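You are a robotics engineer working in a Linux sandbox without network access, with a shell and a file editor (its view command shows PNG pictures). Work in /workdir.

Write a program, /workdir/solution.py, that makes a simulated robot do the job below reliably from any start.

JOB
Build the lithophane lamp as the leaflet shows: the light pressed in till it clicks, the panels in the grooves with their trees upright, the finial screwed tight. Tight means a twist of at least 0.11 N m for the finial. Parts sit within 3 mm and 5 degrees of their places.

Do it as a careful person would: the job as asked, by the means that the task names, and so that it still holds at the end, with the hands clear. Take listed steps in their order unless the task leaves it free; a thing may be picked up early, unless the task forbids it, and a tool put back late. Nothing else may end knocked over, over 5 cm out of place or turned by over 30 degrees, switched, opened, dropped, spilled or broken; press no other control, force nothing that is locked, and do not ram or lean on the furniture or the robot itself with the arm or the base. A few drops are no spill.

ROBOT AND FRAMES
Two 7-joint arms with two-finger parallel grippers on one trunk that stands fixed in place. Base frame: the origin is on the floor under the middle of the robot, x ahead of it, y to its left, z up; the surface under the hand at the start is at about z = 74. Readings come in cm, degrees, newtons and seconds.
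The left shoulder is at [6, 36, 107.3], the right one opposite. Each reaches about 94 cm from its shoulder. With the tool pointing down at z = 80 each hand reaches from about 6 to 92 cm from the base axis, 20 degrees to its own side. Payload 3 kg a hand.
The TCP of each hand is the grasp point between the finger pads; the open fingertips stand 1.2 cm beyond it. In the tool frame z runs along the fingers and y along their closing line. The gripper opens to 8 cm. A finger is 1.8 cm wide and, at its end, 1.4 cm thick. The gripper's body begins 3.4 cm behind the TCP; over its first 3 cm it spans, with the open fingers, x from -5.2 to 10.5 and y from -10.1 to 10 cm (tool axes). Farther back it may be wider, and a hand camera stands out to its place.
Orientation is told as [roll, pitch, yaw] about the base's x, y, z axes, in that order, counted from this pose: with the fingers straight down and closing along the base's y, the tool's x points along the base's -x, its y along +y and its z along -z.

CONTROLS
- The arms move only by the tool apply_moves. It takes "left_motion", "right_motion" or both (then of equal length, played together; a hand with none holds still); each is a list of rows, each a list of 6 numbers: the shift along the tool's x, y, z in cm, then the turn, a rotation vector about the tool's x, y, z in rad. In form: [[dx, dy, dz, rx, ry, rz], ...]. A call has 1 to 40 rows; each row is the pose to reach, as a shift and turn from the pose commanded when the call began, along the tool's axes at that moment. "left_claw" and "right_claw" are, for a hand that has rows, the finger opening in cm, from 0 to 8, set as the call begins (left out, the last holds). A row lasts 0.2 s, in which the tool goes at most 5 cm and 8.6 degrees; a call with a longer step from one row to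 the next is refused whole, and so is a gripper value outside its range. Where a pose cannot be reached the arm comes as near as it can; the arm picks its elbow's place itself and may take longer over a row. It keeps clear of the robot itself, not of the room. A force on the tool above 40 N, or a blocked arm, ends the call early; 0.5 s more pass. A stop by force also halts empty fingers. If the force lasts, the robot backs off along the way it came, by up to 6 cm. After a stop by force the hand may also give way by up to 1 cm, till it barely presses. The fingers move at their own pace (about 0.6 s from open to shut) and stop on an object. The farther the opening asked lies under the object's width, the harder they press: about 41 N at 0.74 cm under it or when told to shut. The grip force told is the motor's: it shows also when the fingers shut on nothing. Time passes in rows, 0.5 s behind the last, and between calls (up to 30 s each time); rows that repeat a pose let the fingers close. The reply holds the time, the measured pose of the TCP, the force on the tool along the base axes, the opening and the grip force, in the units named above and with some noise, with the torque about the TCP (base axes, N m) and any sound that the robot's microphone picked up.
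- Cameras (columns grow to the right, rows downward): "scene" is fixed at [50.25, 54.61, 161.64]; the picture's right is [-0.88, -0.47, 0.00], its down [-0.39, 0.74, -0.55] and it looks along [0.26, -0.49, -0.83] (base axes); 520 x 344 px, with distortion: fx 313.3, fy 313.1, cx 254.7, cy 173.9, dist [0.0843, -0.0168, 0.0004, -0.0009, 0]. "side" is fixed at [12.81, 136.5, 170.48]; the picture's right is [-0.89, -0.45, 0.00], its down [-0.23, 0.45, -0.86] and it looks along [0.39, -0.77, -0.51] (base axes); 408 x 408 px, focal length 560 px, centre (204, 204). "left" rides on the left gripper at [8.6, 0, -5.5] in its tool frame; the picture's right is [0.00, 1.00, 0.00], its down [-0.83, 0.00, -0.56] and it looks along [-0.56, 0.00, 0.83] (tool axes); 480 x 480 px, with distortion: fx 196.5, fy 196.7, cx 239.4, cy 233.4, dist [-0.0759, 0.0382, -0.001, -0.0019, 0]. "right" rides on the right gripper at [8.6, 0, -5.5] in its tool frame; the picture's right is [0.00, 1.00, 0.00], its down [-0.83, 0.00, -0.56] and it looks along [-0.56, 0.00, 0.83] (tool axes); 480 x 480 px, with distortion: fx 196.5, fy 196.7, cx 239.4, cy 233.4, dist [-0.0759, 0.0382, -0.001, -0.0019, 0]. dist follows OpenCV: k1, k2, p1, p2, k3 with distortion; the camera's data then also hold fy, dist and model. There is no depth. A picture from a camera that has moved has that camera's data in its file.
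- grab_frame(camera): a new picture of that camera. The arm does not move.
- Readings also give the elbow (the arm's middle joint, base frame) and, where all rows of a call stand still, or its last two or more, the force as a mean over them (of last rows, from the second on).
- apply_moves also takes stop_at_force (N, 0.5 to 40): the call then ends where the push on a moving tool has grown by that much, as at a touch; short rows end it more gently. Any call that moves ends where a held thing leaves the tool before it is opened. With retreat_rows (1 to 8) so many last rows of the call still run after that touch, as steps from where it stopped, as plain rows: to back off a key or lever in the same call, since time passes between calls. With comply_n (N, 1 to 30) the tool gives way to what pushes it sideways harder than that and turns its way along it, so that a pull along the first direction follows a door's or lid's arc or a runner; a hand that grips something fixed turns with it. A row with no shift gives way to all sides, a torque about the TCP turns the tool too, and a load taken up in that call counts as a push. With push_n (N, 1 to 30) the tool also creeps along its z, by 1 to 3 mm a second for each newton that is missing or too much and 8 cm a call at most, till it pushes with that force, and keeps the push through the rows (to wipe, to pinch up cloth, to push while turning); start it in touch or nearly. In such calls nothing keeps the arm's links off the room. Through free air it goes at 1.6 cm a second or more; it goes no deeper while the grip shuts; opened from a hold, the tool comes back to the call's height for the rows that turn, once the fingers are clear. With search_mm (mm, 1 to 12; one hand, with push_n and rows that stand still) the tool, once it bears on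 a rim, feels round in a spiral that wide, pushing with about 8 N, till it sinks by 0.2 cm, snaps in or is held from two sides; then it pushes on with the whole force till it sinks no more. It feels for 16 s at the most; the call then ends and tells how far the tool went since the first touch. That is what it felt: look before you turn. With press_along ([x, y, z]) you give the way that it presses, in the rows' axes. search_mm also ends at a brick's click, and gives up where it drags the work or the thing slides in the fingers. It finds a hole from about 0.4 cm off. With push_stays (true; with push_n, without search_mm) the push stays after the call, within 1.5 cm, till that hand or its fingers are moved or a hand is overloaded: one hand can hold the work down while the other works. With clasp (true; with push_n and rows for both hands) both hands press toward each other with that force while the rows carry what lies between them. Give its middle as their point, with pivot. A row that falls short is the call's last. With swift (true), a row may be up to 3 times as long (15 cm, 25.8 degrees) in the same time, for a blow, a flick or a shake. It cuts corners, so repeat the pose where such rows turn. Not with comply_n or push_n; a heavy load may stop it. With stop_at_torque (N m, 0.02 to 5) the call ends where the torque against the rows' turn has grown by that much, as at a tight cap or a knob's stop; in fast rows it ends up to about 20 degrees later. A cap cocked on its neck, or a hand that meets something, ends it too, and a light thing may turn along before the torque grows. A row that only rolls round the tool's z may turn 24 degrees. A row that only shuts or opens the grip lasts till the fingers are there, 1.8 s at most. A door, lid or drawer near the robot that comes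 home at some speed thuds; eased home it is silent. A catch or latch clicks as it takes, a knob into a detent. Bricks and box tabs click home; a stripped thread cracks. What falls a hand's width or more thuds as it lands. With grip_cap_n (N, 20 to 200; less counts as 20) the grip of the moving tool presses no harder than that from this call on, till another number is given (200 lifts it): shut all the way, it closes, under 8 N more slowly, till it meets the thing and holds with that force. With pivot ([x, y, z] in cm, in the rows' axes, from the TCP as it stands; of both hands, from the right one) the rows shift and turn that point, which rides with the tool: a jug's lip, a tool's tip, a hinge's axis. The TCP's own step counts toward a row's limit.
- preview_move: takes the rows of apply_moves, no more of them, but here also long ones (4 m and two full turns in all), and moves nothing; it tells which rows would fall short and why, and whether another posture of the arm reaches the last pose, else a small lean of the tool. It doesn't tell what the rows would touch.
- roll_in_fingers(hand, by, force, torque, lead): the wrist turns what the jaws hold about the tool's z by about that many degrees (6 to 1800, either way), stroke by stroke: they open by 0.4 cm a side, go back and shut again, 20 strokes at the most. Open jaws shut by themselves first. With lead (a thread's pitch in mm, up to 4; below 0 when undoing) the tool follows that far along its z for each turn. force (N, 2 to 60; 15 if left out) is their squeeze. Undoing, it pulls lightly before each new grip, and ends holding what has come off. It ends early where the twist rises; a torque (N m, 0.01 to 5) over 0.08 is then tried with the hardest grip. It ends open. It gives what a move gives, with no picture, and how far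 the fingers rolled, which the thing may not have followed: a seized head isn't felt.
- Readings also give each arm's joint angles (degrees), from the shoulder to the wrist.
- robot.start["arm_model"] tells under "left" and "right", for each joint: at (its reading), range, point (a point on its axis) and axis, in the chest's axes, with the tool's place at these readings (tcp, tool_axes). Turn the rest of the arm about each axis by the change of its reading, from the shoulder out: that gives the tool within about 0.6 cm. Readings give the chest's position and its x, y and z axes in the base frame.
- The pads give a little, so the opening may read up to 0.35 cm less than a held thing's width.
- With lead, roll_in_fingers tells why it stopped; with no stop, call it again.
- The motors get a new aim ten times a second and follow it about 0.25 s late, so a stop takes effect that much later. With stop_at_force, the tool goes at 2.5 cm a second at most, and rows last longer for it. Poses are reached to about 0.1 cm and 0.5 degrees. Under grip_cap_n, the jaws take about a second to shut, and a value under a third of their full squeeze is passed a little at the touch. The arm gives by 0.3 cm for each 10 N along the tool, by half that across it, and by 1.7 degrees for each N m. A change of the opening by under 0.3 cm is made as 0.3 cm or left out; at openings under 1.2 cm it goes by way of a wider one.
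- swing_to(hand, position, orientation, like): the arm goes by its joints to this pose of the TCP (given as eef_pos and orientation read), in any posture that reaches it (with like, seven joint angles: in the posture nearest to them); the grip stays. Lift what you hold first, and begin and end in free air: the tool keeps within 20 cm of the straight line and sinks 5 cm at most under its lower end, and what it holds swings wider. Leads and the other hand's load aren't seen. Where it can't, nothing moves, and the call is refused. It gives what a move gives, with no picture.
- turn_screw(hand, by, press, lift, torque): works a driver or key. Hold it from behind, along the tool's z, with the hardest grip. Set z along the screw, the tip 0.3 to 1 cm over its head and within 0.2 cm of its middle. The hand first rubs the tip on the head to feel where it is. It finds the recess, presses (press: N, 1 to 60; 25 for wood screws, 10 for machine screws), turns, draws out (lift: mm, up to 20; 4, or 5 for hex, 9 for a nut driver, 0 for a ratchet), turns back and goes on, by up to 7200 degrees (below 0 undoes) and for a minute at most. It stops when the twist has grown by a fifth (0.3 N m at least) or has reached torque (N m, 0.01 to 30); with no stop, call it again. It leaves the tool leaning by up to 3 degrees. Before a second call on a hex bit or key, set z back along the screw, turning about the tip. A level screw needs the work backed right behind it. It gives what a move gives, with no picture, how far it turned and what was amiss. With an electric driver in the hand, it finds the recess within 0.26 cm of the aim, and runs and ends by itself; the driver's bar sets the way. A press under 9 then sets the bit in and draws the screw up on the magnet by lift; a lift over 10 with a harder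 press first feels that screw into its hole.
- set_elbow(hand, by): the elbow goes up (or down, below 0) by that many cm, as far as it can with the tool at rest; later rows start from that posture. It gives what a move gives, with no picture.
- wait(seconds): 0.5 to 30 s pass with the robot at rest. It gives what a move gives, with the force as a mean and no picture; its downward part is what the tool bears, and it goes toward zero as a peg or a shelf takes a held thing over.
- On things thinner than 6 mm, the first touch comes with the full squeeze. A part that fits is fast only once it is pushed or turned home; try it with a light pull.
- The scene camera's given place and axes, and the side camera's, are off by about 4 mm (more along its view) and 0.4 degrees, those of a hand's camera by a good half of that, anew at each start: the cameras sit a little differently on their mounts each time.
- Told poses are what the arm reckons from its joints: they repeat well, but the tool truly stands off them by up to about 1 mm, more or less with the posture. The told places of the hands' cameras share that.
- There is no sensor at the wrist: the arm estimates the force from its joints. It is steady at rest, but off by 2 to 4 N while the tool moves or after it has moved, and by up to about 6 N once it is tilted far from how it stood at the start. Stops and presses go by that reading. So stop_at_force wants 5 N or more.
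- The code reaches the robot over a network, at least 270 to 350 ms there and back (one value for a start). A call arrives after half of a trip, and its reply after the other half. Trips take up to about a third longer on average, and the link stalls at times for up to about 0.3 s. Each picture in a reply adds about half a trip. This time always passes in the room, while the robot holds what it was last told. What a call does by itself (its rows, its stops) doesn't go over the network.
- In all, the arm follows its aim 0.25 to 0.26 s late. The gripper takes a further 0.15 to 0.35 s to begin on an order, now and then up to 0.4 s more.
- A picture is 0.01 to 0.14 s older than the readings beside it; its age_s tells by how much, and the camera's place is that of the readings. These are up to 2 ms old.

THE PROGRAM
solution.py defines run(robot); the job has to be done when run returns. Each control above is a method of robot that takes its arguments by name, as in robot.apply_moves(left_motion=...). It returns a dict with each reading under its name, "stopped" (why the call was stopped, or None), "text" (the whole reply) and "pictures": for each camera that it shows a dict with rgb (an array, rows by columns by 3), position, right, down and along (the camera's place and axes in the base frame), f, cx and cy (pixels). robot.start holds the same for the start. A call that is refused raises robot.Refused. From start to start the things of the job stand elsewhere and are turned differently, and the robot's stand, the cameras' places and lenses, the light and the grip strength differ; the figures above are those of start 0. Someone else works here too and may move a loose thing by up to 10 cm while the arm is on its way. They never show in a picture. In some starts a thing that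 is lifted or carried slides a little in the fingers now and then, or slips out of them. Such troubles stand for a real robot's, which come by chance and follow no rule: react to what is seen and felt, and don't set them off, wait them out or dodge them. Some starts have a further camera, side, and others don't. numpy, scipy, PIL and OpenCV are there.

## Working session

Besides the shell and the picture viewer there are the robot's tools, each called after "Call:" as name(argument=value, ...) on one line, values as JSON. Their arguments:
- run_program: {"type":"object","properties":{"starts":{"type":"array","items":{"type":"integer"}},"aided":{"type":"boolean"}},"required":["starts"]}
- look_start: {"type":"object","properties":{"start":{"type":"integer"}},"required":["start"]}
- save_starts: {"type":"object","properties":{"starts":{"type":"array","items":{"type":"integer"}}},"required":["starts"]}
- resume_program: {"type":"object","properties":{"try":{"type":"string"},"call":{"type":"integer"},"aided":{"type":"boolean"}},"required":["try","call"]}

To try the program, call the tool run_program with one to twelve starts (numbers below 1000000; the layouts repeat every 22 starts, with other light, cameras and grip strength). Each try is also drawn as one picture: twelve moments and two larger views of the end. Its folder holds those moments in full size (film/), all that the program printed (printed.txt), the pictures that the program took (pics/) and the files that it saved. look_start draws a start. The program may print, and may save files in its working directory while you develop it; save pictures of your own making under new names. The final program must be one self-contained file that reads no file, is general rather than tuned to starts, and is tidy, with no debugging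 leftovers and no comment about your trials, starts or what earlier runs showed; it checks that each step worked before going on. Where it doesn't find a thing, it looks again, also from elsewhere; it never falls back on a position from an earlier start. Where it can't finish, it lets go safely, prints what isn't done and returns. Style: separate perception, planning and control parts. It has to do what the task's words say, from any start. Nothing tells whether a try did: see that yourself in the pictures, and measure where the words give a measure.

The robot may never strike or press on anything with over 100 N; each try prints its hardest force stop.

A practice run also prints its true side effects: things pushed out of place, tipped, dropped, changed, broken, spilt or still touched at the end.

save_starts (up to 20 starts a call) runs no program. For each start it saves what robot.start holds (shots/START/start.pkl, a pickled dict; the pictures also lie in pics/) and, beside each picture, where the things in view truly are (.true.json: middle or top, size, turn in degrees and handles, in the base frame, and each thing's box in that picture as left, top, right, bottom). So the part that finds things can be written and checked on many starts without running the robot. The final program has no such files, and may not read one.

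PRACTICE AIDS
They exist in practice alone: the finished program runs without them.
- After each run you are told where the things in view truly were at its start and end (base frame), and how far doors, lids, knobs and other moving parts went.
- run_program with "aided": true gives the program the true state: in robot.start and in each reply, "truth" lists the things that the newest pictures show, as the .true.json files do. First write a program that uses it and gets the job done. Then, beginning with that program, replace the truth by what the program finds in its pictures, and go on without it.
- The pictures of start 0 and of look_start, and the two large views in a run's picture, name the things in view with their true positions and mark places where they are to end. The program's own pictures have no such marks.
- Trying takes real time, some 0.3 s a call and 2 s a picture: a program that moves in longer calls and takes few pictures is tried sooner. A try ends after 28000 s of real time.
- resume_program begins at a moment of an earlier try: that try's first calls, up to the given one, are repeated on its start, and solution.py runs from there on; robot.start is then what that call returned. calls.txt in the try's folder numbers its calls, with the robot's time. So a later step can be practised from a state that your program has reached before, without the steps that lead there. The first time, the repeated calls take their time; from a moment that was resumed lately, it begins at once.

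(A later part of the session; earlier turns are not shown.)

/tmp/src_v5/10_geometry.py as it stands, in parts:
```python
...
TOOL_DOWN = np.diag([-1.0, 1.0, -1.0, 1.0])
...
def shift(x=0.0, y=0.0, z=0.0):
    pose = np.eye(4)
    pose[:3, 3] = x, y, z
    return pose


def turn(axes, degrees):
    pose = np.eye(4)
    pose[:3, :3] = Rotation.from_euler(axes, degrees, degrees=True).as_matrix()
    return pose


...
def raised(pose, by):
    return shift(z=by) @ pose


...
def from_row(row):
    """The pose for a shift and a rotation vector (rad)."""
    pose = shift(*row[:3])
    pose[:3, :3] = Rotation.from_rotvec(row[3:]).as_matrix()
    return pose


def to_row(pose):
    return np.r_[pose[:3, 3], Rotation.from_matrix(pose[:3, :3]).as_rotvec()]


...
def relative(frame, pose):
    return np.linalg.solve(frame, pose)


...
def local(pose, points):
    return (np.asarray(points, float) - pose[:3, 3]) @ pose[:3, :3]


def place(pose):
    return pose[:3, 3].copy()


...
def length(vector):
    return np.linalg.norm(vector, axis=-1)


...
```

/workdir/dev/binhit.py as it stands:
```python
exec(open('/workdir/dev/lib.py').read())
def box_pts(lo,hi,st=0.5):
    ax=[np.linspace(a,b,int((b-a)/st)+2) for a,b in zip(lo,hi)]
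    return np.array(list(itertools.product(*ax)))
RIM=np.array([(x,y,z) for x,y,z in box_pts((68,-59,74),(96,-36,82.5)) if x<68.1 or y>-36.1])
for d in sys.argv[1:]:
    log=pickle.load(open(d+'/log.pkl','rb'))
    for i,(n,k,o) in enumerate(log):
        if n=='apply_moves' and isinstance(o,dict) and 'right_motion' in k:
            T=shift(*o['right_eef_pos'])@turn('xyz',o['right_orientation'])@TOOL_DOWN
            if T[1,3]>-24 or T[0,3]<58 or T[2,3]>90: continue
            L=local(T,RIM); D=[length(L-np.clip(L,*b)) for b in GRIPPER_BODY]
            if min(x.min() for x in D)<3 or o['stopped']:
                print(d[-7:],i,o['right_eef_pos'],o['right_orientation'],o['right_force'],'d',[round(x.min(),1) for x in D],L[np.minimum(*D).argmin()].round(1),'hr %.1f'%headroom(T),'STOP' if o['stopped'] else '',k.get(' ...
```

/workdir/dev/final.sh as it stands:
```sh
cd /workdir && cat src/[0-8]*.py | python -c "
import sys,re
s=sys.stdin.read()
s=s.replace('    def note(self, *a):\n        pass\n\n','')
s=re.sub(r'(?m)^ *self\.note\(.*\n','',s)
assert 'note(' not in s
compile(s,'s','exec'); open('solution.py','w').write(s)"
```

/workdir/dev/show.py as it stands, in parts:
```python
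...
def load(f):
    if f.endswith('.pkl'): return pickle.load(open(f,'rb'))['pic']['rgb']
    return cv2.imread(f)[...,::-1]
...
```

```bash
cd /workdir && python dev/binhit.py runs/052_start43 | sed 's/np.float64//g' | cut -c1-170; python - <<'E'
import pickle
for d in ('052_start47','052_start43'):
    log=pickle.load(open(f'/workdir/runs/{d}/log.pkl','rb'))
    for i,(n,k,o) in enumerate(log):
        if n=='apply_moves' and isinstance(o,dict) and o['stopped'] and 'left the tool' in o['stopped']:
            j=i
            while log[j][1].get('right_claw')!=0: j-=1
            for m in range(j,i+1):
                o=log[m][2]
                if 'right_eef_pos' in o: print(d[-2:],m,o['time_s'],o['right_eef_pos'],o['right_orientation'],o['right_finger_gap'],(o['stopped'] or '')[:18])
            print()
E
```

```text
start43 163 [71.83, -27.91, 81.05] [16.2, 15.6, -87.8] [-0.3, 0.2, -1.4] d [(2.1), (7.3)] [-7.3 -3.  -4.5] hr 6.1  10
start43 166 [70.9, -29.07, 80.13] [15.7, 5.9, -90.7] [-2.1, 0.1, -1.7] d [(1.5), (6.7)] [-6.7 -0.5 -3.3] hr 6.0  10
start43 167 [71.46, -29.06, 78.01] [15.6, 5.9, -90.7] [0.8, -1.2, -0.9] d [(1.2), (6.4)] [-6.4  7.1 -3.4] hr 3.9  6
start43 168 [71.64, -29.05, 77.3] [15.7, 5.9, -90.7] [0.2, -1.0, -0.7] d [(1.1), (6.4)] [-6.3 10.  -3.3] hr 3.2  6
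start43 169 [71.64, -29.05, 77.3] [15.6, 5.9, -90.7] [0.1, -1.1, -0.7] d [(1.1), (6.4)] [-6.3 10.  -3.3] hr 3.2  
start43 170 [70.82, -29.0, 80.11] [15.6, 5.9, -90.7] [-0.5, -0.1, -2.2] d [(1.5), (6.7)] [-6.7 -0.4 -3.3] hr 6.0 STOP 
start43 171 [70.83, -29.01, 80.1] [15.6, 5.9, -90.7] [-0.5, -0.1, -2.2] d [(1.5), (6.7)] [-6.7 -0.4 -3.3] hr 6.0  
start43 197 [71.08, -26.84, 80.41] [16.8, 19.8, -81.6] [-1.0, -0.5, -0.9] d [(2.2), (7.4)] [-7.4 -2.8 -5.9] hr 5.0  10
start43 198 [71.65, -26.77, 78.21] [16.8, 19.8, -81.6] [-0.1, 0.7, -0.5] d [(1.4), (6.6)] [-6.6 -2.7 -8.1] hr 2.8  6
start43 199 [71.86, -26.8, 77.44] [16.8, 19.8, -81.6] [1.0, 0.5, -1.3] d [(1.1), (6.3)] [-6.3 -2.7 -8.8] hr 2.0  6
start43 200 [71.87, -26.8, 77.45] [16.8, 19.8, -81.6] [0.8, 0.5, -1.0] d [(1.1), (6.3)] [-6.3 -2.7 -8.8] hr 2.0  
start43 201 [71.04, -26.89, 80.36] [16.8, 19.8, -81.6] [0.5, 0.0, -1.5] d [(2.1), (7.3)] [-7.3 -2.7 -6. ] hr 4.9  
47 291 785.0 [50.8, -35.91, 75.86] [0.1, 41.9, -149.6] 1.73 
47 292 786.9 [50.79, -35.91, 78.85] [0.1, 41.9, -149.5] 0.0 stopped in row 4 (

47 322 894.6 [50.16, -36.22, 75.57] [-0.2, 0.0, 29.6] 1.72 
47 323 896.3 [50.21, -36.25, 78.57] [0.2, 0.1, 29.6] 1.72 
47 324 899.2 [50.16, -36.23, 96.55] [0.1, 0.1, 29.6] 1.72 
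47 325 903.9 [50.05, -21.03, 86.0] [-0.2, -0.3, -0.1] 0.0 stopped in row 17 

47 356 1011.4 [43.13, -21.07, 75.99] [0.0, 38.1, -179.9] 1.73 
47 357 1013.0 [43.08, -21.06, 78.92] [0.0, 38.1, -179.9] 1.73 
47 358 1015.9 [43.08, -21.11, 96.47] [0.1, 38.3, -179.9] 1.73 
47 359 1020.2 [47.37, -15.88, 96.5] [-32.0, 11.5, 133.2] 0.0 stopped in row 18 

47 388 1126.0 [44.67, -13.75, 75.64] [0.1, 0.0, 50.9] 1.72 
47 389 1127.6 [44.64, -13.68, 78.52] [0.0, 0.0, 50.9] 1.72 
47 390 1130.5 [44.69, -13.73, 96.59] [-0.2, 0.4, 50.8] 1.72 
47 391 1135.8 [49.98, -21.01, 88.55] [0.0, -0.2, 0.0] 1.72 
47 392 1137.0 [49.95, -20.93, 85.95] [0.1, -0.2, 0.0] 1.72 
47 393 1139.2 [49.95, -20.98, 82.6] [0.1, -0.2, 0.0] 0.0 stopped in row 7 (

43 169 434.1 [71.64, -29.05, 77.3] [15.6, 5.9, -90.7] 1.77 
43 170 435.7 [70.82, -29.0, 80.11] [15.6, 5.9, -90.7] 0.0 stopped in row 4 (
```

```bash
cd /workdir && cat > dev/swing.py <<'E'
import pickle,sys
log=pickle.load(open('/workdir/runs/046_start47/log.pkl','rb'))
s=open('/workdir/src/10_geometry.py').read()+'''
ROWS=%r
def run(robot):
    def pose(o): return shift(*o['right_eef_pos'])@turn('xyz',o['right_orientation'])@TOOL_DOWN
    def show(tag,o):
        o={**o,**robot.grab_frame(camera='scene')}; T=pose(o)
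        P=[t for t in o['truth'] if t['name']=='grooved post']
        t=min(P,key=lambda t:length(np.array(t['centre'])-place(T)))
        print(tag,o['time_s'],o['right_finger_force'],o['right_finger_gap'],local(T,t['centre']).round(2),t['tilt'])
    D=%s; T=pose(robot.start); G=raised(T,-D)
    o=robot.apply_moves(right_motion=[to_row(relative(T,raised(T,-z))).tolist() for z in np.linspace(0,D,6)]); print(o['right_eef_pos'],o['right_force'])
    o=robot.apply_moves(right_motion=[[0]*6]*9,right_claw=0,grip_cap_n=%s)
    o=robot.apply_moves(right_motion=[to_row(relative(G,raised(G,z))).tolist() for z in np.linspace(1,20.8,14)])
    show('start',o)
    P=[from_row(np.array(r)) for r in ROWS]
    for k in range(24):
        Q=P if k%%2==0 else [relative(P[-1],p) for p in P[::-1]]
        o=robot.apply_moves(right_motion=[to_row(p).tolist() for p in Q])
        if k%%4==3 or o['stopped']: show(k,o)
        if o['stopped']: print(o['stopped']); break
'''%(log[254][1]['right_motion'],*sys.argv[1:3])
open('/workdir/solution.py','w').write(s)
E
python dev/swing.py 0.15 20
```

```text
(no output)
```

Call:
resume_program(try="046_start47", call=250, aided=true)

```text
start 47: the program ran to its end; ended at 695 s after 8 calls; force stops 0; side effects: none; picture: runs/053_start47/film.png
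truly, at the start (base frame, cm): lamp base middle [79.1, 9.2, 75.2], turned -92.0 degrees; grooved post middle [76.0, -17.3, 79.6], turned -86.0 degrees; picture panel middle [72.9, -7.0, 78.6], turned -86.0 degrees; grooved post middle [84.4, -16.7, 79.6], turned -86.0 degrees; picture panel middle [77.3, -6.7, 78.6], turned -86.0 degrees; grooved post middle [76.6, -25.3, 79.6], turned -86.0 degrees; picture panel middle [81.6, -6.4, 78.6], turned -86.0 degrees; grooved post middle [85.0, -24.7, 79.6], turned -86.0 degrees; picture panel middle [86.0, -6.0, 78.6], turned -86.0 degrees; lamp roof middle [81.6, 41.4, 76.9], turned -100.0 degrees; puck light middle [83.6, 25.9, 75.6], turned -100.0 degrees; finial middle [74.7, 27.4, 76.1], turned -100.0 degrees; lamp panel board middle [80.1, -15.0, 75.2], turned -86.0 degrees; lamp roof board middle [80.6, 35.5, 74.3], turned -100.0 degrees; orange t-shirt middle [81.1, -47.2, 77.6], its own corners (two of the hem, then the upper outer ends) [[81.6, -55.1, 74.5], [80.7, -47.9, 74.5], [90.9, -42.2, 74.5], [73.4, -52.6, 74.5]], the middle of its top edge [83.4, -38.8, 74.9], 21% lying open
truly, at the end (base frame, cm): lamp base middle [56.0, 4.0, 75.2], turned -90.0 degrees; grooved post middle [64.7, -21.3, 74.9], turned 71.0 degrees; picture panel middle [72.8, -7.0, 78.6], turned -86.0 degrees; grooved post middle [85.6, -16.7, 79.7], turned -86.0 degrees; picture panel middle [77.2, -6.7, 78.6], turned -86.0 degrees; grooved post middle [60.0, 8.0, 80.2], turned 0.0 degrees; picture panel middle [81.6, -6.4, 78.6], turned -86.0 degrees; grooved post middle [51.9, 8.0, 80.2], turned 0.0 degrees; picture panel middle [86.0, -6.1, 78.6], turned -86.0 degrees; lamp roof middle [81.6, 41.4, 76.9], turned -100.0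 degrees; puck light middle [56.0, 4.0, 76.2], turned -134.0 degrees; finial middle [74.7, 27.4, 76.1], turned -100.0 degrees; lamp panel board middle [80.0, -15.0, 75.2], turned -86.0 degrees; lamp roof board middle [80.6, 35.5, 74.3], turned -100.0 degrees; orange t-shirt middle [81.1, -47.2, 77.6], its own corners (two of the hem, then the upper outer ends) [[81.6, -55.1, 74.5], [80.7, -47.9, 74.5], [90.9, -42.2, 74.5], [73.4, -52.6, 74.5]], the middle of its top edge [83.4, -38.8, 74.9], 21% lying open
[50.88, -36.0, 75.73] [-0.2, 1.3, 0.6]
start 678.7 20.4 1.79 [2.35 0.11 3.24] 90
2 694.5 0.1 0.97 [ -6.62 -16.15  16.25] 90
stopped in row 21 (right hand): the held thing left the tool; the commanded pose is now the measured one
```

```bash
cd /workdir && sh dev/final.sh && awk 'length>120' solution.py | wc -l && wc -l solution.py && python - <<'E'
import ast,re,collections
s=open('/workdir/solution.py').read(); t=ast.parse(s)
names=[n.name for n in ast.walk(t) if isinstance(n,(ast.FunctionDef,ast.ClassDef))]+[x.id for n in ast.walk(t) if isinstance(n,ast.Assign) for g in n.targets for x in ast.walk(g) if isinstance(x,ast.Name)]
c=collections.Counter(re.findall(r'\w+',s)); print('unused',{n for n in names if c[n]<2})
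print(re.findall(r'.*(?:truth|open\(|pickle|print\().*',s))
E
cp -r src /tmp/src_v6; md5sum solution.py
```

```text
0
1787 solution.py
unused set()
['                print(f"{name}: {trouble}")', '                print(f"clear the hands: {trouble}")', '    print("Not done: " + "; ".join(undone) if undone else "The lamp is built.")']
094f2ffe1a7fec5700e6cf6407ec9af9  solution.py
```

Call:
run_program(starts=[440001,462003,484005,506007,528009,550011,572013,594015,616017,638019])

```text
start 440001: the program ran to its end; ended at 1006 s after 350 calls; force stops 0; side effects: none; picture: runs/054_start440001/film.png
truly, at the start (base frame, cm): lamp base middle [79.8, 11.3, 75.2], turned -72.0 degrees; grooved post middle [75.0, -16.4, 79.6], turned -94.0 degrees; picture panel middle [73.3, -5.8, 78.6], turned -94.0 degrees; grooved post middle [83.4, -17.0, 79.6], turned -94.0 degrees; picture panel middle [77.7, -6.1, 78.6], turned -94.0 degrees; grooved post middle [74.5, -24.4, 79.6], turned -94.0 degrees; picture panel middle [82.1, -6.4, 78.6], turned -94.0 degrees; grooved post middle [82.9, -25.0, 79.6], turned -94.0 degrees; picture panel middle [86.5, -6.7, 78.6], turned -94.0 degrees; lamp roof middle [78.4, 42.9, 76.9], turned -84.0 degrees; puck light middle [84.4, 28.4, 75.6], turned -84.0 degrees; finial middle [75.5, 27.5, 76.1], turned -84.0 degrees; lamp roof board middle [79.0, 36.9, 74.3], turned -84.0 degrees
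truly, at the end (base frame, cm): lamp base middle [56.1, 3.9, 75.2], turned -94.0 degrees; grooved post middle [52.4, 8.2, 80.2], turned -5.0 degrees; picture panel middle [56.4, 7.9, 80.4], turned -4.0 degrees; grooved post middle [51.8, 0.2, 80.2], turned -5.0 degrees; picture panel middle [60.1, 3.6, 80.4], turned -94.0 degrees; grooved post middle [60.4, 7.6, 80.2], turned -5.0 degrees; picture panel middle [52.1, 4.2, 80.4], turned -94.0 degrees; grooved post middle [59.8, -0.4, 80.2], turned -95.0 degrees; picture panel middle [55.8, -0.1, 80.4], turned -5.0 degrees; lamp roof middle [56.1, 3.9, 86.8], turned -95.0 degrees; puck light middle [56.1, 3.9, 76.2], turned -118.0 degrees; finial middle [56.1, 3.9, 89.9], turned -120.0 degrees; lamp roof board middle [79.0, 36.9, 74.3], turned -84.0 degrees; orange t-shirt middle [81.1, -47.2, 77.6], its own corners (two of the hem, then the upper outer ends) [[81.5, -55.1, 74.5], [80.7, -47.9, 74.5], [90.9, -42.3, 74.5], [73.4, -52.7, 74.5]], the middle of its top edge [83.3, -38.8, 74.9], 21% lying open; lamp panel board middle [79.4, -14.7, 75.2], turned -94.0 degrees; laundry bin middle [82.0, -47.5, 78.2], turned 0.0 degrees
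The lamp is built.

start 462003: the program ran to its end; ended at 1013 s after 370 calls; force stops 0; side effects: none; picture: runs/054_start462003/film.png
truly, at the start (base frame, cm): lamp base middle [79.1, 9.2, 75.2], turned -92.0 degrees; grooved post middle [76.0, -17.3, 79.6], turned -86.0 degrees; picture panel middle [72.9, -7.0, 78.6], turned -86.0 degrees; grooved post middle [84.4, -16.7, 79.6], turned -86.0 degrees; picture panel middle [77.3, -6.7, 78.6], turned -86.0 degrees; grooved post middle [76.6, -25.3, 79.6], turned -86.0 degrees; picture panel middle [81.6, -6.4, 78.6], turned -86.0 degrees; grooved post middle [85.0, -24.7, 79.6], turned -86.0 degrees; picture panel middle [86.0, -6.0, 78.6], turned -86.0 degrees; lamp roof middle [81.6, 41.4, 76.9], turned -100.0 degrees; puck light middle [83.6, 25.9, 75.6], turned -100.0 degrees; finial middle [74.7, 27.4, 76.1], turned -100.0 degrees; lamp panel board middle [80.1, -15.0, 75.2], turned -86.0 degrees; lamp roof board middle [80.6, 35.5, 74.3], turned -100.0 degrees; orange t-shirt middle [81.1, -47.2, 77.6], its own corners (two of the hem, then the upper outer ends) [[81.6, -55.1, 74.5], [80.7, -47.9, 74.5], [90.9, -42.2, 74.5], [73.4, -52.6, 74.5]], the middle of its top edge [83.4, -38.8, 74.9], 21% lying open
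truly, at the end (base frame, cm): lamp base middle [55.9, 4.1, 75.2], turned -98.0 degrees; grooved post middle [60.4, 7.5, 80.2], turned -9.0 degrees; picture panel middle [56.5, 8.0, 80.4], turned -8.0 degrees; grooved post middle [59.4, -0.4, 80.2], turned -99.0 degrees; picture panel middle [59.9, 3.5, 80.4], turned -98.0 degrees; grooved post middle [52.5, 8.6, 80.2], turned -8.0 degrees; picture panel middle [52.0, 4.7, 80.4], turned -98.0 degrees; grooved post middle [51.4, 0.7, 80.2], turned -8.0 degrees; picture panel middle [55.4, 0.1, 80.4], turned -8.0 degrees; lamp roof middle [55.9, 4.1, 86.8], turned -98.0 degrees; puck light middle [55.9, 4.1, 76.2], turned -139.0 degrees; finial middle [55.9, 4.1, 89.9], turned -123.0 degrees; lamp roof board middle [80.6, 35.5, 74.3], turned -100.0 degrees; orange t-shirt middle [81.1, -47.2, 77.6], its own corners (two of the hem, then the upper outer ends) [[81.6, -55.1, 74.5], [80.7, -47.9, 74.5], [90.9, -42.2, 74.5], [73.4, -52.6, 74.5]], the middle of its top edge [83.4, -38.8, 74.9], 21% lying open; lamp panel board middle [80.1, -15.0, 75.2], turned -86.0 degrees; laundry bin middle [82.0, -47.5, 78.2], turned 0.0 degrees
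put the roof on: the roof is not where it was
The lamp is built.

start 484005: the program ran to its end; ended at 969 s after 349 calls; force stops 0; side effects: none; picture: runs/054_start484005/film.png
truly, at the start (base frame, cm): lamp base middle [78.0, 7.0, 75.2], turned -93.0 degrees; grooved post middle [76.5, -19.5, 79.6], turned -83.0 degrees; picture panel middle [72.8, -9.4, 78.6], turned -83.0 degrees; grooved post middle [84.9, -18.5, 79.6], turned -83.0 degrees; picture panel middle [77.2, -8.9, 78.6], turned -83.0 degrees; grooved post middle [77.5, -27.5, 79.6], turned -83.0 degrees; picture panel middle [81.5, -8.3, 78.6], turned -83.0 degrees; grooved post middle [85.9, -26.4, 79.6], turned -83.0 degrees; picture panel middle [85.9, -7.7, 78.6], turned -83.0 degrees; lamp roof middle [75.8, 41.6, 76.9], turned -76.0 degrees; puck light middle [83.7, 28.1, 75.6], turned -76.0 degrees; finial middle [75.0, 26.0, 76.1], turned -76.0 degrees; lamp panel board middle [80.4, -17.0, 75.2], turned -83.0 degrees; orange t-shirt middle [81.1, -47.2, 77.6], its own corners (two of the hem, then the upper outer ends) [[81.6, -55.1, 74.5], [80.7, -47.9, 74.5], [90.9, -42.2, 74.5], [73.4, -52.6, 74.5]], the middle of its top edge [83.4, -38.8, 74.9], 21% lying open
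truly, at the end (base frame, cm): lamp base middle [55.9, 3.7, 75.2], turned -99.0 degrees; grooved post middle [60.5, 6.9, 80.2], turned -10.0 degrees; picture panel middle [56.6, 7.6, 80.4], turned -10.0 degrees; grooved post middle [59.2, -0.9, 80.2], turned -101.0 degrees; picture panel middle [59.8, 3.0, 80.4], turned -100.0 degrees; grooved post middle [52.6, 8.3, 80.2], turned -10.0 degrees; picture panel middle [52.0, 4.4, 80.4], turned -100.0 degrees; grooved post middle [51.3, 0.4, 80.2], turned -11.0 degrees; picture panel middle [55.2, -0.3, 80.4], turned -10.0 degrees; lamp roof middle [55.9, 3.7, 86.9], turned -100.0 degrees; puck light middle [55.9, 3.7, 76.2], turned -116.0 degrees; finial middle [55.9, 3.7, 89.9], turned -116.0 degrees; lamp roof board middle [77.2, 35.8, 74.3], turned -76.0 degrees; orange t-shirt middle [81.1, -47.2, 77.6], its own corners (two of the hem, then the upper outer ends) [[81.6, -55.1, 74.5], [80.7, -47.9, 74.5], [90.9, -42.2, 74.5], [73.4, -52.6, 74.5]], the middle of its top edge [83.4, -38.8, 74.9], 21% lying open; lamp panel board middle [80.5, -17.0, 75.2], turned -83.0 degrees; laundry bin middle [82.0, -47.5, 78.2], turned 0.0 degrees
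The lamp is built.

start 506007: the program ran to its end; ended at 978 s after 349 calls; force stops 0; side effects: none; picture: runs/054_start506007/film.png
truly, at the start (base frame, cm): lamp base middle [78.6, 8.9, 75.2], turned -87.0 degrees; grooved post middle [73.9, -16.9, 79.6], turned -96.0 degrees; picture panel middle [72.6, -6.2, 78.6], turned -96.0 degrees; grooved post middle [82.2, -17.8, 79.6], turned -96.0 degrees; picture panel middle [77.0, -6.6, 78.6], turned -96.0 degrees; grooved post middle [73.0, -24.8, 79.6], turned -96.0 degrees; picture panel middle [81.4, -7.1, 78.6], turned -96.0 degrees; grooved post middle [81.3, -25.7, 79.6], turned -96.0 degrees; picture panel middle [85.8, -7.6, 78.6], turned -96.0 degrees; lamp roof middle [80.7, 42.2, 76.9], turned -83.0 degrees; puck light middle [87.1, 27.9, 75.6], turned -83.0 degrees; finial middle [78.2, 26.7, 76.1], turned -83.0 degrees; lamp panel board middle [78.3, -15.3, 75.2], turned -96.0 degrees; orange t-shirt middle [81.1, -47.2, 77.6], its own corners (two of the hem, then the upper outer ends) [[81.5, -55.1, 74.5], [80.7, -47.9, 74.5], [90.9, -42.3, 74.5], [73.4, -52.7, 74.5]], the middle of its top edge [83.3, -38.8, 74.9], 21% lying open; laundry bin middle [82.0, -47.5, 78.2], turned 0.0 degrees
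truly, at the end (base frame, cm): lamp base middle [56.2, 4.1, 75.2], turned -93.0 degrees; grooved post middle [52.4, 8.3, 80.2], turned -4.0 degrees; picture panel middle [56.4, 8.1, 80.4], turned -4.0 degrees; grooved post middle [52.0, 0.3, 80.2], turned -4.0 degrees; picture panel middle [60.2, 3.8, 80.4], turned -94.0 degrees; grooved post middle [60.4, 7.9, 80.2], turned -4.0 degrees; picture panel middle [52.2, 4.4, 80.4], turned -94.0 degrees; grooved post middle [60.0, -0.1, 80.2], turned -94.0 degrees; picture panel middle [55.9, 0.1, 80.4], turned -4.0 degrees; lamp roof middle [56.2, 4.1, 86.8], turned -94.0 degrees; puck light middle [56.2, 4.1, 76.2], turned -113.0 degrees; finial middle [56.2, 4.1, 89.9], turned -119.0 degrees; lamp roof board middle [81.5, 36.2, 74.3], turned -83.0 degrees; orange t-shirt middle [81.1, -47.2, 77.6], its own corners (two of the hem, then the upper outer ends) [[81.5, -55.1, 74.5], [80.7, -47.9, 74.5], [90.9, -42.3, 74.5], [73.4, -52.7, 74.5]], the middle of its top edge [83.3, -38.8, 74.9], 21% lying open; lamp panel board middle [78.3, -15.3, 75.2], turned -96.0 degrees; laundry bin middle [82.0, -47.5, 78.2], turned 0.0 degrees
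The lamp is built.

start 528009: the program ran to its end; ended at 1008 s after 363 calls; force stops 0; side effects: none; picture: runs/054_start528009/film.png
truly, at the start (base frame, cm): lamp base middle [81.7, 10.6, 75.2], turned -59.0 degrees; grooved post middle [76.0, -17.8, 79.6], turned -93.0 degrees; picture panel middle [74.1, -7.3, 78.6], turned -93.0 degrees; grooved post middle [84.4, -18.2, 79.6], turned -93.0 degrees; picture panel middle [78.5, -7.4, 78.6], turned -93.0 degrees; grooved post middle [75.7, -25.8, 79.6], turned -93.0 degrees; picture panel middle [82.9, -7.6, 78.6], turned -93.0 degrees; grooved post middle [84.1, -26.2, 79.6], turned -93.0 degrees; picture panel middle [87.3, -7.8, 78.6], turned -93.0 degrees; lamp roof middle [79.9, 42.5, 76.9], turned -92.0 degrees; puck light middle [84.0, 27.4, 75.6], turned -92.0 degrees; finial middle [75.0, 27.7, 76.1], turned -92.0 degrees; lamp panel board middle [80.3, -16.0, 75.2], turned -93.0 degrees; lamp roof board middle [79.7, 36.5, 74.3], turned -92.0 degrees; orange t-shirt middle [81.1, -47.2, 77.6], its own corners (two of the hem, then the upper outer ends) [[81.6, -55.1, 74.5], [80.7, -47.9, 74.5], [90.9, -42.2, 74.5], [73.4, -52.6, 74.5]], the middle of its top edge [83.4, -38.8, 74.9], 21% lying open; laundry bin middle [82.0, -47.5, 78.2], turned 0.0 degrees
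truly, at the end (base frame, cm): lamp base middle [56.0, 4.1, 75.2], turned -91.0 degrees; grooved post middle [52.0, 8.1, 80.2], turned -2.0 degrees; picture panel middle [56.1, 8.1, 80.4], turned -2.0 degrees; grooved post middle [51.9, 0.2, 80.2], turned -2.0 degrees; grooved post middle [60.0, 8.0, 80.2], turned -2.0 degrees; picture panel middle [52.0, 4.2, 80.4], turned -92.0 degrees; grooved post middle [59.9, 0.0, 80.2], turned -92.0 degrees; picture panel middle [55.9, 0.1, 80.4], turned -2.0 degrees; lamp roof middle [56.0, 4.1, 86.8], turned -92.0 degrees; puck light middle [56.0, 4.1, 76.2], turned -139.0 degrees; finial middle [56.0, 4.1, 89.9], turned -122.0 degrees; lamp roof board middle [79.7, 36.5, 74.3], turned -92.0 degrees; orange t-shirt middle [81.1, -47.2, 77.6], its own corners (two of the hem, then the upper outer ends) [[81.6, -55.1, 74.5], [80.7, -47.9, 74.5], [90.9, -42.2, 74.5], [73.4, -52.6, 74.5]], the middle of its top edge [83.4, -38.8, 74.9], 21% lying open; lamp panel board middle [80.3, -16.0, 75.2], turned -92.0 degrees; laundry bin middle [82.0, -47.5, 78.2], turned 0.0 degrees
put the roof on: the roof is not where it was
The lamp is built.

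start 550011: the program ran to its end; ended at 1001 s after 348 calls; force stops 0; side effects: none; picture: runs/054_start550011/film.png
truly, at the start (base frame, cm): lamp base middle [80.9, 10.8, 75.2], turned -111.0 degrees; grooved post middle [75.5, -17.0, 79.6], turned -87.0 degrees; picture panel middle [72.6, -6.6, 78.6], turned -87.0 degrees; grooved post middle [83.9, -16.5, 79.6], turned -87.0 degrees; picture panel middle [77.0, -6.4, 78.6], turned -87.0 degrees; grooved post middle [75.9, -24.9, 79.6], turned -87.0 degrees; picture panel middle [81.4, -6.1, 78.6], turned -87.0 degrees; grooved post middle [84.3, -24.5, 79.6], turned -87.0 degrees; picture panel middle [85.8, -5.9, 78.6], turned -87.0 degrees; lamp roof middle [79.5, 43.0, 76.9], turned -90.0 degrees; puck light middle [84.0, 28.0, 75.6], turned -90.0 degrees; finial middle [75.0, 28.0, 76.1], turned -90.0 degrees; lamp roof board middle [79.5, 37.0, 74.3], turned -90.0 degrees; lamp panel board middle [79.6, -14.7, 75.2], turned -87.0 degrees
truly, at the end (base frame, cm): lamp base middle [56.0, 4.0, 75.2], turned -88.0 degrees; grooved post middle [59.8, 8.1, 80.2], turned 2.0 degrees; picture panel middle [55.9, 8.0, 80.4], turned 2.0 degrees; grooved post middle [60.2, 0.1, 80.2], turned -89.0 degrees; picture panel middle [60.0, 4.1, 80.4], turned -88.0 degrees; grooved post middle [51.8, 7.8, 80.2], turned 2.0 degrees; picture panel middle [52.0, 3.8, 80.4], turned -88.0 degrees; grooved post middle [52.1, -0.2, 80.2], turned 1.0 degrees; picture panel middle [56.1, -0.1, 80.4], turned 2.0 degrees; lamp roof middle [56.0, 3.9, 86.8], turned -89.0 degrees; puck light middle [56.0, 4.0, 76.2], turned -72.0 degrees; finial middle [56.0, 3.9, 89.9], turned -116.0 degrees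; lamp roof board middle [79.5, 37.0, 74.3], turned -90.0 degrees; orange t-shirt middle [81.1, -47.2, 77.6], its own corners (two of the hem, then the upper outer ends) [[81.6, -55.1, 74.5], [80.7, -47.9, 74.5], [90.9, -42.2, 74.5], [73.4, -52.6, 74.5]], the middle of its top edge [83.4, -38.8, 74.9], 21% lying open; lamp panel board middle [79.6, -14.8, 75.2], turned -87.0 degrees; laundry bin middle [82.0, -47.5, 78.2], turned 0.0 degrees
The lamp is built.

start 572013: the program ran to its end; ended at 1053 s after 367 calls; force stops 0; side effects: none; picture: runs/054_start572013/film.png
truly, at the start (base frame, cm): lamp base middle [78.1, 12.1, 75.2], turned -99.0 degrees; grooved post middle [76.1, -18.5, 79.6], turned -95.0 degrees; picture panel middle [74.5, -7.9, 78.6], turned -95.0 degrees; grooved post middle [84.5, -19.2, 79.6], turned -95.0 degrees; picture panel middle [78.9, -8.2, 78.6], turned -95.0 degrees; grooved post middle [75.5, -26.5, 79.6], turned -95.0 degrees; picture panel middle [83.3, -8.6, 78.6], turned -95.0 degrees; grooved post middle [83.8, -27.2, 79.6], turned -95.0 degrees; picture panel middle [87.7, -8.9, 78.6], turned -95.0 degrees; lamp roof middle [80.4, 41.6, 76.9], turned -94.0 degrees; puck light middle [83.9, 26.3, 75.6], turned -94.0 degrees; finial middle [74.9, 26.9, 76.1], turned -94.0 degrees; lamp panel board middle [80.4, -16.9, 75.2], turned -95.0 degrees; orange t-shirt middle [81.1, -47.2, 77.6], its own corners (two of the hem, then the upper outer ends) [[81.6, -55.1, 74.5], [80.7, -47.9, 74.5], [90.9, -42.2, 74.5], [73.4, -52.6, 74.5]], the middle of its top edge [83.4, -38.8, 74.9], 21% lying open; lamp roof board middle [80.0, 35.6, 74.3], turned -94.0 degrees; laundry bin middle [82.0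, -47.5, 78.2], turned 0.0 degrees
truly, at the end (base frame, cm): lamp base middle [56.1, 4.1, 75.2], turned -114.0 degrees; grooved post middle [54.1, 9.4, 80.2], turned -25.0 degrees; picture panel middle [57.8, 7.7, 80.4], turned -24.0 degrees; grooved post middle [50.8, 2.1, 80.2], turned -25.0 degrees; picture panel middle [59.8, 2.5, 80.4], turned -114.0 degrees; grooved post middle [61.4, 6.2, 80.2], turned -25.0 degrees; picture panel middle [52.5, 5.8, 80.4], turned -114.0 degrees; grooved post middle [58.1, -1.2, 80.2], turned -115.0 degrees; picture panel middle [54.5, 0.5, 80.4], turned -24.0 degrees; lamp roof middle [56.1, 4.1, 86.8], turned -115.0 degrees; puck light middle [56.1, 4.1, 76.2], turned -118.0 degrees; finial middle [56.1, 4.1, 89.9], turned -148.0 degrees; lamp roof board middle [80.0, 35.6, 74.3], turned -94.0 degrees; orange t-shirt middle [81.1, -47.2, 77.6], its own corners (two of the hem, then the upper outer ends) [[81.6, -55.1, 74.5], [80.7, -47.9, 74.5], [90.9, -42.2, 74.5], [73.4, -52.6, 74.5]], the middle of its top edge [83.4, -38.8, 74.9], 21% lying open; lamp panel board middle [80.4, -16.8, 75.2], turned -94.0 degrees; laundry bin middle [82.0, -47.5, 78.2], turned 0.0 degrees
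put the posts in: the part slipped out of the fingers
The lamp is built.

start 594015: the program ran to its end; ended at 1006 s after 363 calls; force stops 0; side effects: none; picture: runs/054_start594015/film.png
truly, at the start (base frame, cm): lamp base middle [81.5, 12.2, 75.2], turned -91.0 degrees; grooved post middle [75.0, -17.7, 79.6], turned -96.0 degrees; picture panel middle [73.7, -7.0, 78.6], turned -96.0 degrees; grooved post middle [83.4, -18.5, 79.6], turned -96.0 degrees; picture panel middle [78.1, -7.4, 78.6], turned -96.0 degrees; grooved post middle [74.2, -25.6, 79.6], turned -96.0 degrees; picture panel middle [82.5, -7.8, 78.6], turned -96.0 degrees; grooved post middle [82.6, -26.5, 79.6], turned -96.0 degrees; picture panel middle [86.8, -8.3, 78.6], turned -96.0 degrees; lamp roof middle [78.1, 42.7, 76.9], turned -83.0 degrees; puck light middle [84.3, 28.3, 75.6], turned -83.0 degrees; finial middle [75.4, 27.2, 76.1], turned -83.0 degrees; lamp panel board middle [79.4, -16.1, 75.2], turned -96.0 degrees; lamp roof board middle [78.8, 36.7, 74.3], turned -83.0 degrees; orange t-shirt middle [81.1, -47.2, 77.6], its own corners (two of the hem, then the upper outer ends) [[81.6, -55.1, 74.5], [80.7, -47.9, 74.5], [90.9, -42.2, 74.5], [73.4, -52.6, 74.5]], the middle of its top edge [83.4, -38.8, 74.9], 21% lying open; laundry bin middle [82.0, -47.5, 78.2], turned 0.0 degrees
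truly, at the end (base frame, cm): lamp base middle [56.0, 4.1, 75.2], turned -94.0 degrees; grooved post middle [52.3, 8.3, 80.2], turned -5.0 degrees; picture panel middle [56.3, 8.0, 80.4], turned -5.0 degrees; grooved post middle [51.7, 0.4, 80.2], turned -5.0 degrees; picture panel middle [60.0, 3.7, 80.4], turned -95.0 degrees; grooved post middle [60.3, 7.7, 80.2], turned -5.0 degrees; picture panel middle [52.0, 4.4, 80.4], turned -95.0 degrees; grooved post middle [59.7, -0.2, 80.2], turned -95.0 degrees; picture panel middle [55.6, 0.1, 80.4], turned -4.0 degrees; lamp roof middle [56.0, 4.1, 86.8], turned -95.0 degrees; puck light middle [56.0, 4.1, 76.2], turned -102.0 degrees; finial middle [56.0, 4.1, 89.9], turned -118.0 degrees; lamp roof board middle [78.8, 36.7, 74.3], turned -83.0 degrees; orange t-shirt middle [81.1, -47.2, 77.6], its own corners (two of the hem, then the upper outer ends) [[81.6, -55.1, 74.5], [80.7, -47.9, 74.5], [90.9, -42.2, 74.5], [73.4, -52.6, 74.5]], the middle of its top edge [83.4, -38.8, 74.9], 21% lying open; lamp panel board middle [79.4, -16.1, 75.2], turned -96.0 degrees; laundry bin middle [82.0, -47.5, 78.2], turned 0.0 degrees
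put the roof on: the roof is not where it was
The lamp is built.

start 616017: the program ran to its end; ended at 1068 s after 373 calls; force stops 0; side effects: none; picture: runs/054_start616017/film.png
truly, at the start (base frame, cm): lamp base middle [81.2, 9.0, 75.2], turned -112.0 degrees; grooved post middle [75.0, -18.9, 79.6], turned -90.0 degrees; picture panel middle [72.5, -8.4, 78.6], turned -90.0 degrees; grooved post middle [83.4, -18.9, 79.6], turned -90.0 degrees; picture panel middle [76.9, -8.4, 78.6], turned -90.0 degrees; grooved post middle [75.0, -26.9, 79.6], turned -90.0 degrees; picture panel middle [81.3, -8.4, 78.6], turned -90.0 degrees; grooved post middle [83.4, -26.9, 79.6], turned -90.0 degrees; picture panel middle [85.7, -8.3, 78.6], turned -90.0 degrees; lamp roof middle [81.4, 42.0, 76.9], turned -88.0 degrees; puck light middle [86.3, 27.2, 75.6], turned -88.0 degrees; finial middle [77.3, 26.9, 76.1], turned -88.0 degrees; lamp roof board middle [81.6, 36.0, 74.3], turned -88.0 degrees; lamp panel board middle [79.1, -16.9, 75.2], turned -90.0 degrees
truly, at the end (base frame, cm): lamp base middle [55.9, 4.1, 75.2], turned -95.0 degrees; grooved post middle [60.2, 7.7, 80.2], turned -5.0 degrees; picture panel middle [56.3, 8.0, 80.4], turned -5.0 degrees; grooved post middle [59.6, -0.3, 80.2], turned -96.0 degrees; picture panel middle [59.9, 3.7, 80.4], turned -95.0 degrees; grooved post middle [52.2, 8.4, 80.2], turned -5.0 degrees; picture panel middle [51.9, 4.4, 80.4], turned -95.0 degrees; grooved post middle [51.6, 0.4, 80.2], turned -6.0 degrees; picture panel middle [55.5, 0.1, 80.4], turned -5.0 degrees; lamp roof middle [55.9, 4.0, 86.8], turned -95.0 degrees; puck light middle [55.9, 4.1, 76.2], turned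 -77.0 degrees; finial middle [55.9, 4.0, 89.9], turned -124.0 degrees; lamp roof board middle [81.6, 36.0, 74.3], turned -88.0 degrees; orange t-shirt middle [81.1, -47.2, 77.6], its own corners (two of the hem, then the upper outer ends) [[81.5, -55.1, 74.5], [80.7, -47.9, 74.5], [90.9, -42.3, 74.5], [73.4, -52.7, 74.5]], the middle of its top edge [83.3, -38.8, 74.9], 21% lying open; lamp panel board middle [79.1, -16.9, 75.2], turned -90.0 degrees; laundry bin middle [82.0, -47.5, 78.2], turned 0.0 degrees
put the posts in: the part slipped out of the fingers
The lamp is built.

start 638019: the program ran to its end; ended at 1038 s after 370 calls; force stops 0; side effects: none; picture: runs/054_start638019/film.png
truly, at the start (base frame, cm): lamp base middle [78.4, 12.1, 75.2], turned -79.0 degrees; grooved post middle [73.9, -16.8, 79.6], turned -96.0 degrees; picture panel middle [72.6, -6.1, 78.6], turned -96.0 degrees; grooved post middle [82.3, -17.6, 79.6], turned -96.0 degrees; picture panel middle [77.0, -6.5, 78.6], turned -96.0 degrees; grooved post middle [73.1, -24.7, 79.6], turned -96.0 degrees; picture panel middle [81.4, -7.0, 78.6], turned -96.0 degrees; grooved post middle [81.4, -25.6, 79.6], turned -96.0 degrees; picture panel middle [85.7, -7.4, 78.6], turned -96.0 degrees; lamp roof middle [80.3, 43.4, 76.9], turned -94.0 degrees; puck light middle [83.7, 28.1, 75.6], turned -94.0 degrees; finial middle [74.7, 28.7, 76.1], turned -94.0 degrees; lamp panel board middle [78.3, -15.2, 75.2], turned -96.0 degrees; orange t-shirt middle [81.1, -47.2, 77.6], its own corners (two of the hem, then the upper outer ends) [[81.5, -55.1, 74.5], [80.7, -47.9, 74.5], [90.9, -42.3, 74.5], [73.4, -52.7, 74.5]], the middle of its top edge [83.3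, -38.8, 74.9], 21% lying open; laundry bin middle [82.0, -47.5, 78.2], turned 0.0 degrees; lamp roof board middle [79.8, 37.4, 74.3], turned -94.0 degrees
truly, at the end (base frame, cm): lamp base middle [56.1, 3.8, 75.2], turned -88.0 degrees; grooved post middle [52.0, 7.8, 80.2], turned 1.0 degrees; picture panel middle [56.0, 7.8, 80.4], turned 1.0 degrees; grooved post middle [52.2, -0.3, 80.2], turned 1.0 degrees; picture panel middle [60.1, 3.9, 80.4], turned -89.0 degrees; grooved post middle [60.0, 7.9, 80.2], turned 1.0 degrees; picture panel middle [52.1, 3.8, 80.4], turned -89.0 degrees; grooved post middle [60.2, -0.1, 80.2], turned -89.0 degrees; picture panel middle [56.2, -0.1, 80.4], turned 1.0 degrees; lamp roof middle [56.1, 3.8, 86.8], turned -89.0 degrees; puck light middle [56.1, 3.8, 76.2], turned -123.0 degrees; finial middle [56.1, 3.8, 89.9], turned -120.0 degrees; lamp roof board middle [79.8, 37.4, 74.3], turned -94.0 degrees; orange t-shirt middle [81.1, -47.2, 77.6], its own corners (two of the hem, then the upper outer ends) [[81.5, -55.1, 74.5], [80.7, -47.9, 74.5], [90.9, -42.3, 74.5], [73.4, -52.7, 74.5]], the middle of its top edge [83.3, -38.8, 74.9], 21% lying open; lamp panel board middle [78.3, -15.2, 75.2], turned -96.0 degrees; laundry bin middle [82.0, -47.5, 78.2], turned 0.0 degrees
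put the roof on: the part slipped out of the fingers
The lamp is built.
```

```bash
cd /workdir && cat dev/trees.py && python dev/trees.py runs/054_* && ls runs/054_start528009 && ls runs/054_start528009/pics | grep png | tail -42 | tr '\n' ' '
```

```text
import sys,glob,json,cv2,numpy as np
ims=[]
for d in sys.argv[1:]:
    fs=sorted(glob.glob(d+'/pics/*_right.png'))[-2:]+sorted(glob.glob(d+'/pics/*_left.png'))[-1:]
    for f in fs:
        j=json.load(open(f[:-4]+'.json')); p=np.array([56,4,82])-j['position']
        u=j['cx']+j['f']*(p@j['right'])/(p@j['along']); v=j['cy']+j['f']*(p@j['down'])/(p@j['along'])
        u,v=[int(np.clip(a,90,390)) for a in (u,v)]
        im=cv2.imread(f)[v-90:v+90,u-90:u+90][::-1,::-1]
        im=cv2.resize((255*(im/255)**.7).astype(np.uint8),(170,170),interpolation=cv2.INTER_CUBIC)
        cv2.putText(im,d.split('start')[1],(3,14),0,.5,(0,255,255)); ims.append(im)
while len(ims)%9: ims.append(0*ims[0])
cv2.imwrite('view/a.png',np.vstack([np.hstack(ims[i:i+9]) for i in range(0,len(ims),9)]))
calls.txt
film
film.png
pics
printed.txt
solution.py
254_right.png 256_right.png 264_right.png 269_right.png 272_right.png 274_right.png 276_right.png 278_right.png 287_right.png 291_right.png 294_right.png 296_right.png 299_right.png 301_right.png 310_right.png 315_right.png 318_right.png 320_right.png 324_left.png 327_left.png 330_left.png 332_left.png 334_left.png 336_left.png 340_left.png 344_left.png 352_left.png 355_left.png 359_left.png 362_left.png 365_left.png 368_left.png 376_left.png 380_left.png 382_left.png 387_left.png 391_left.png 396_left.png 401_left.png 409_left.png 412_left.png 414_left.png 
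```

View /workdir/view/a.png

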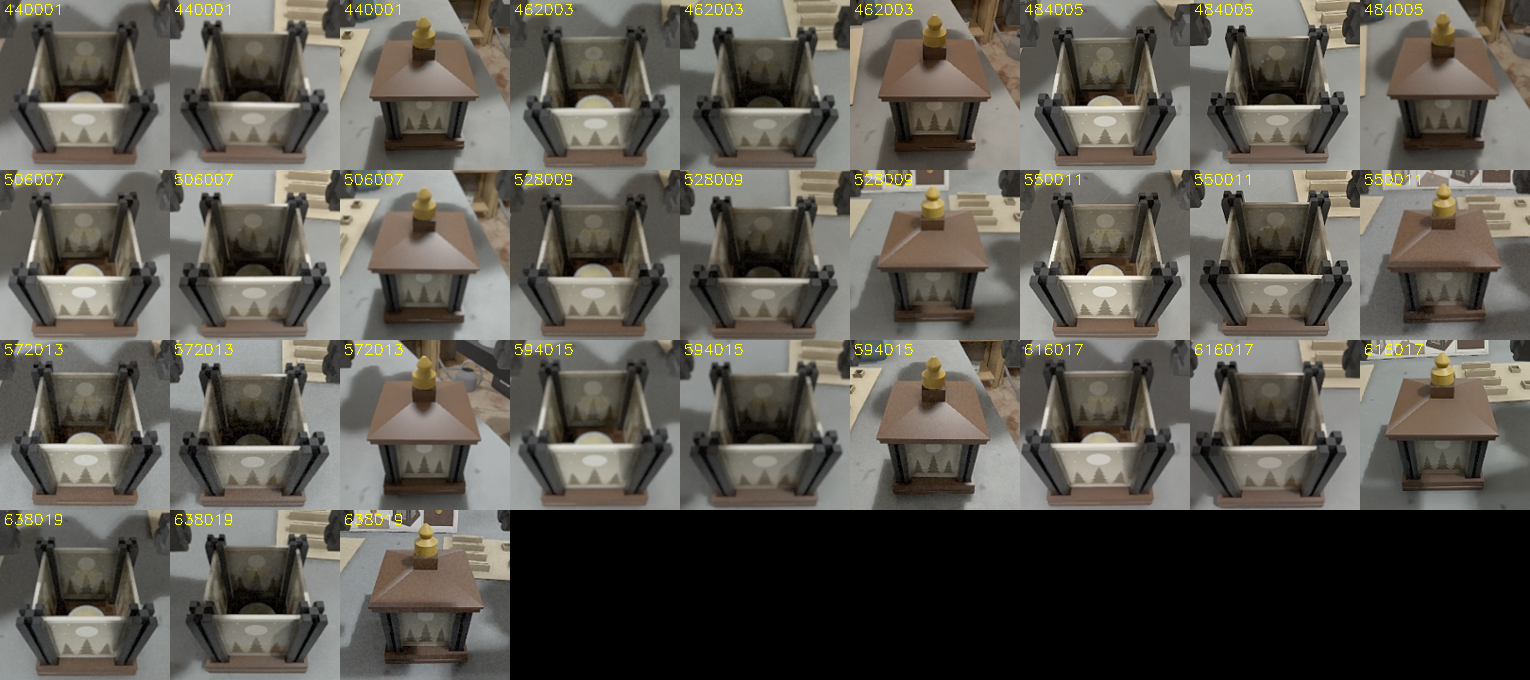

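```bash
cd /workdir && cmp solution.py runs/054_start638019/solution.py && echo identical && md5sum solution.py && grep -n -i -E "truth|pickle|debug|todo|note\(|start [0-9]" solution.py; grep -c . solution.py
```

```text
identical
094f2ffe1a7fec5700e6cf6407ec9af9  solution.py
1427
```

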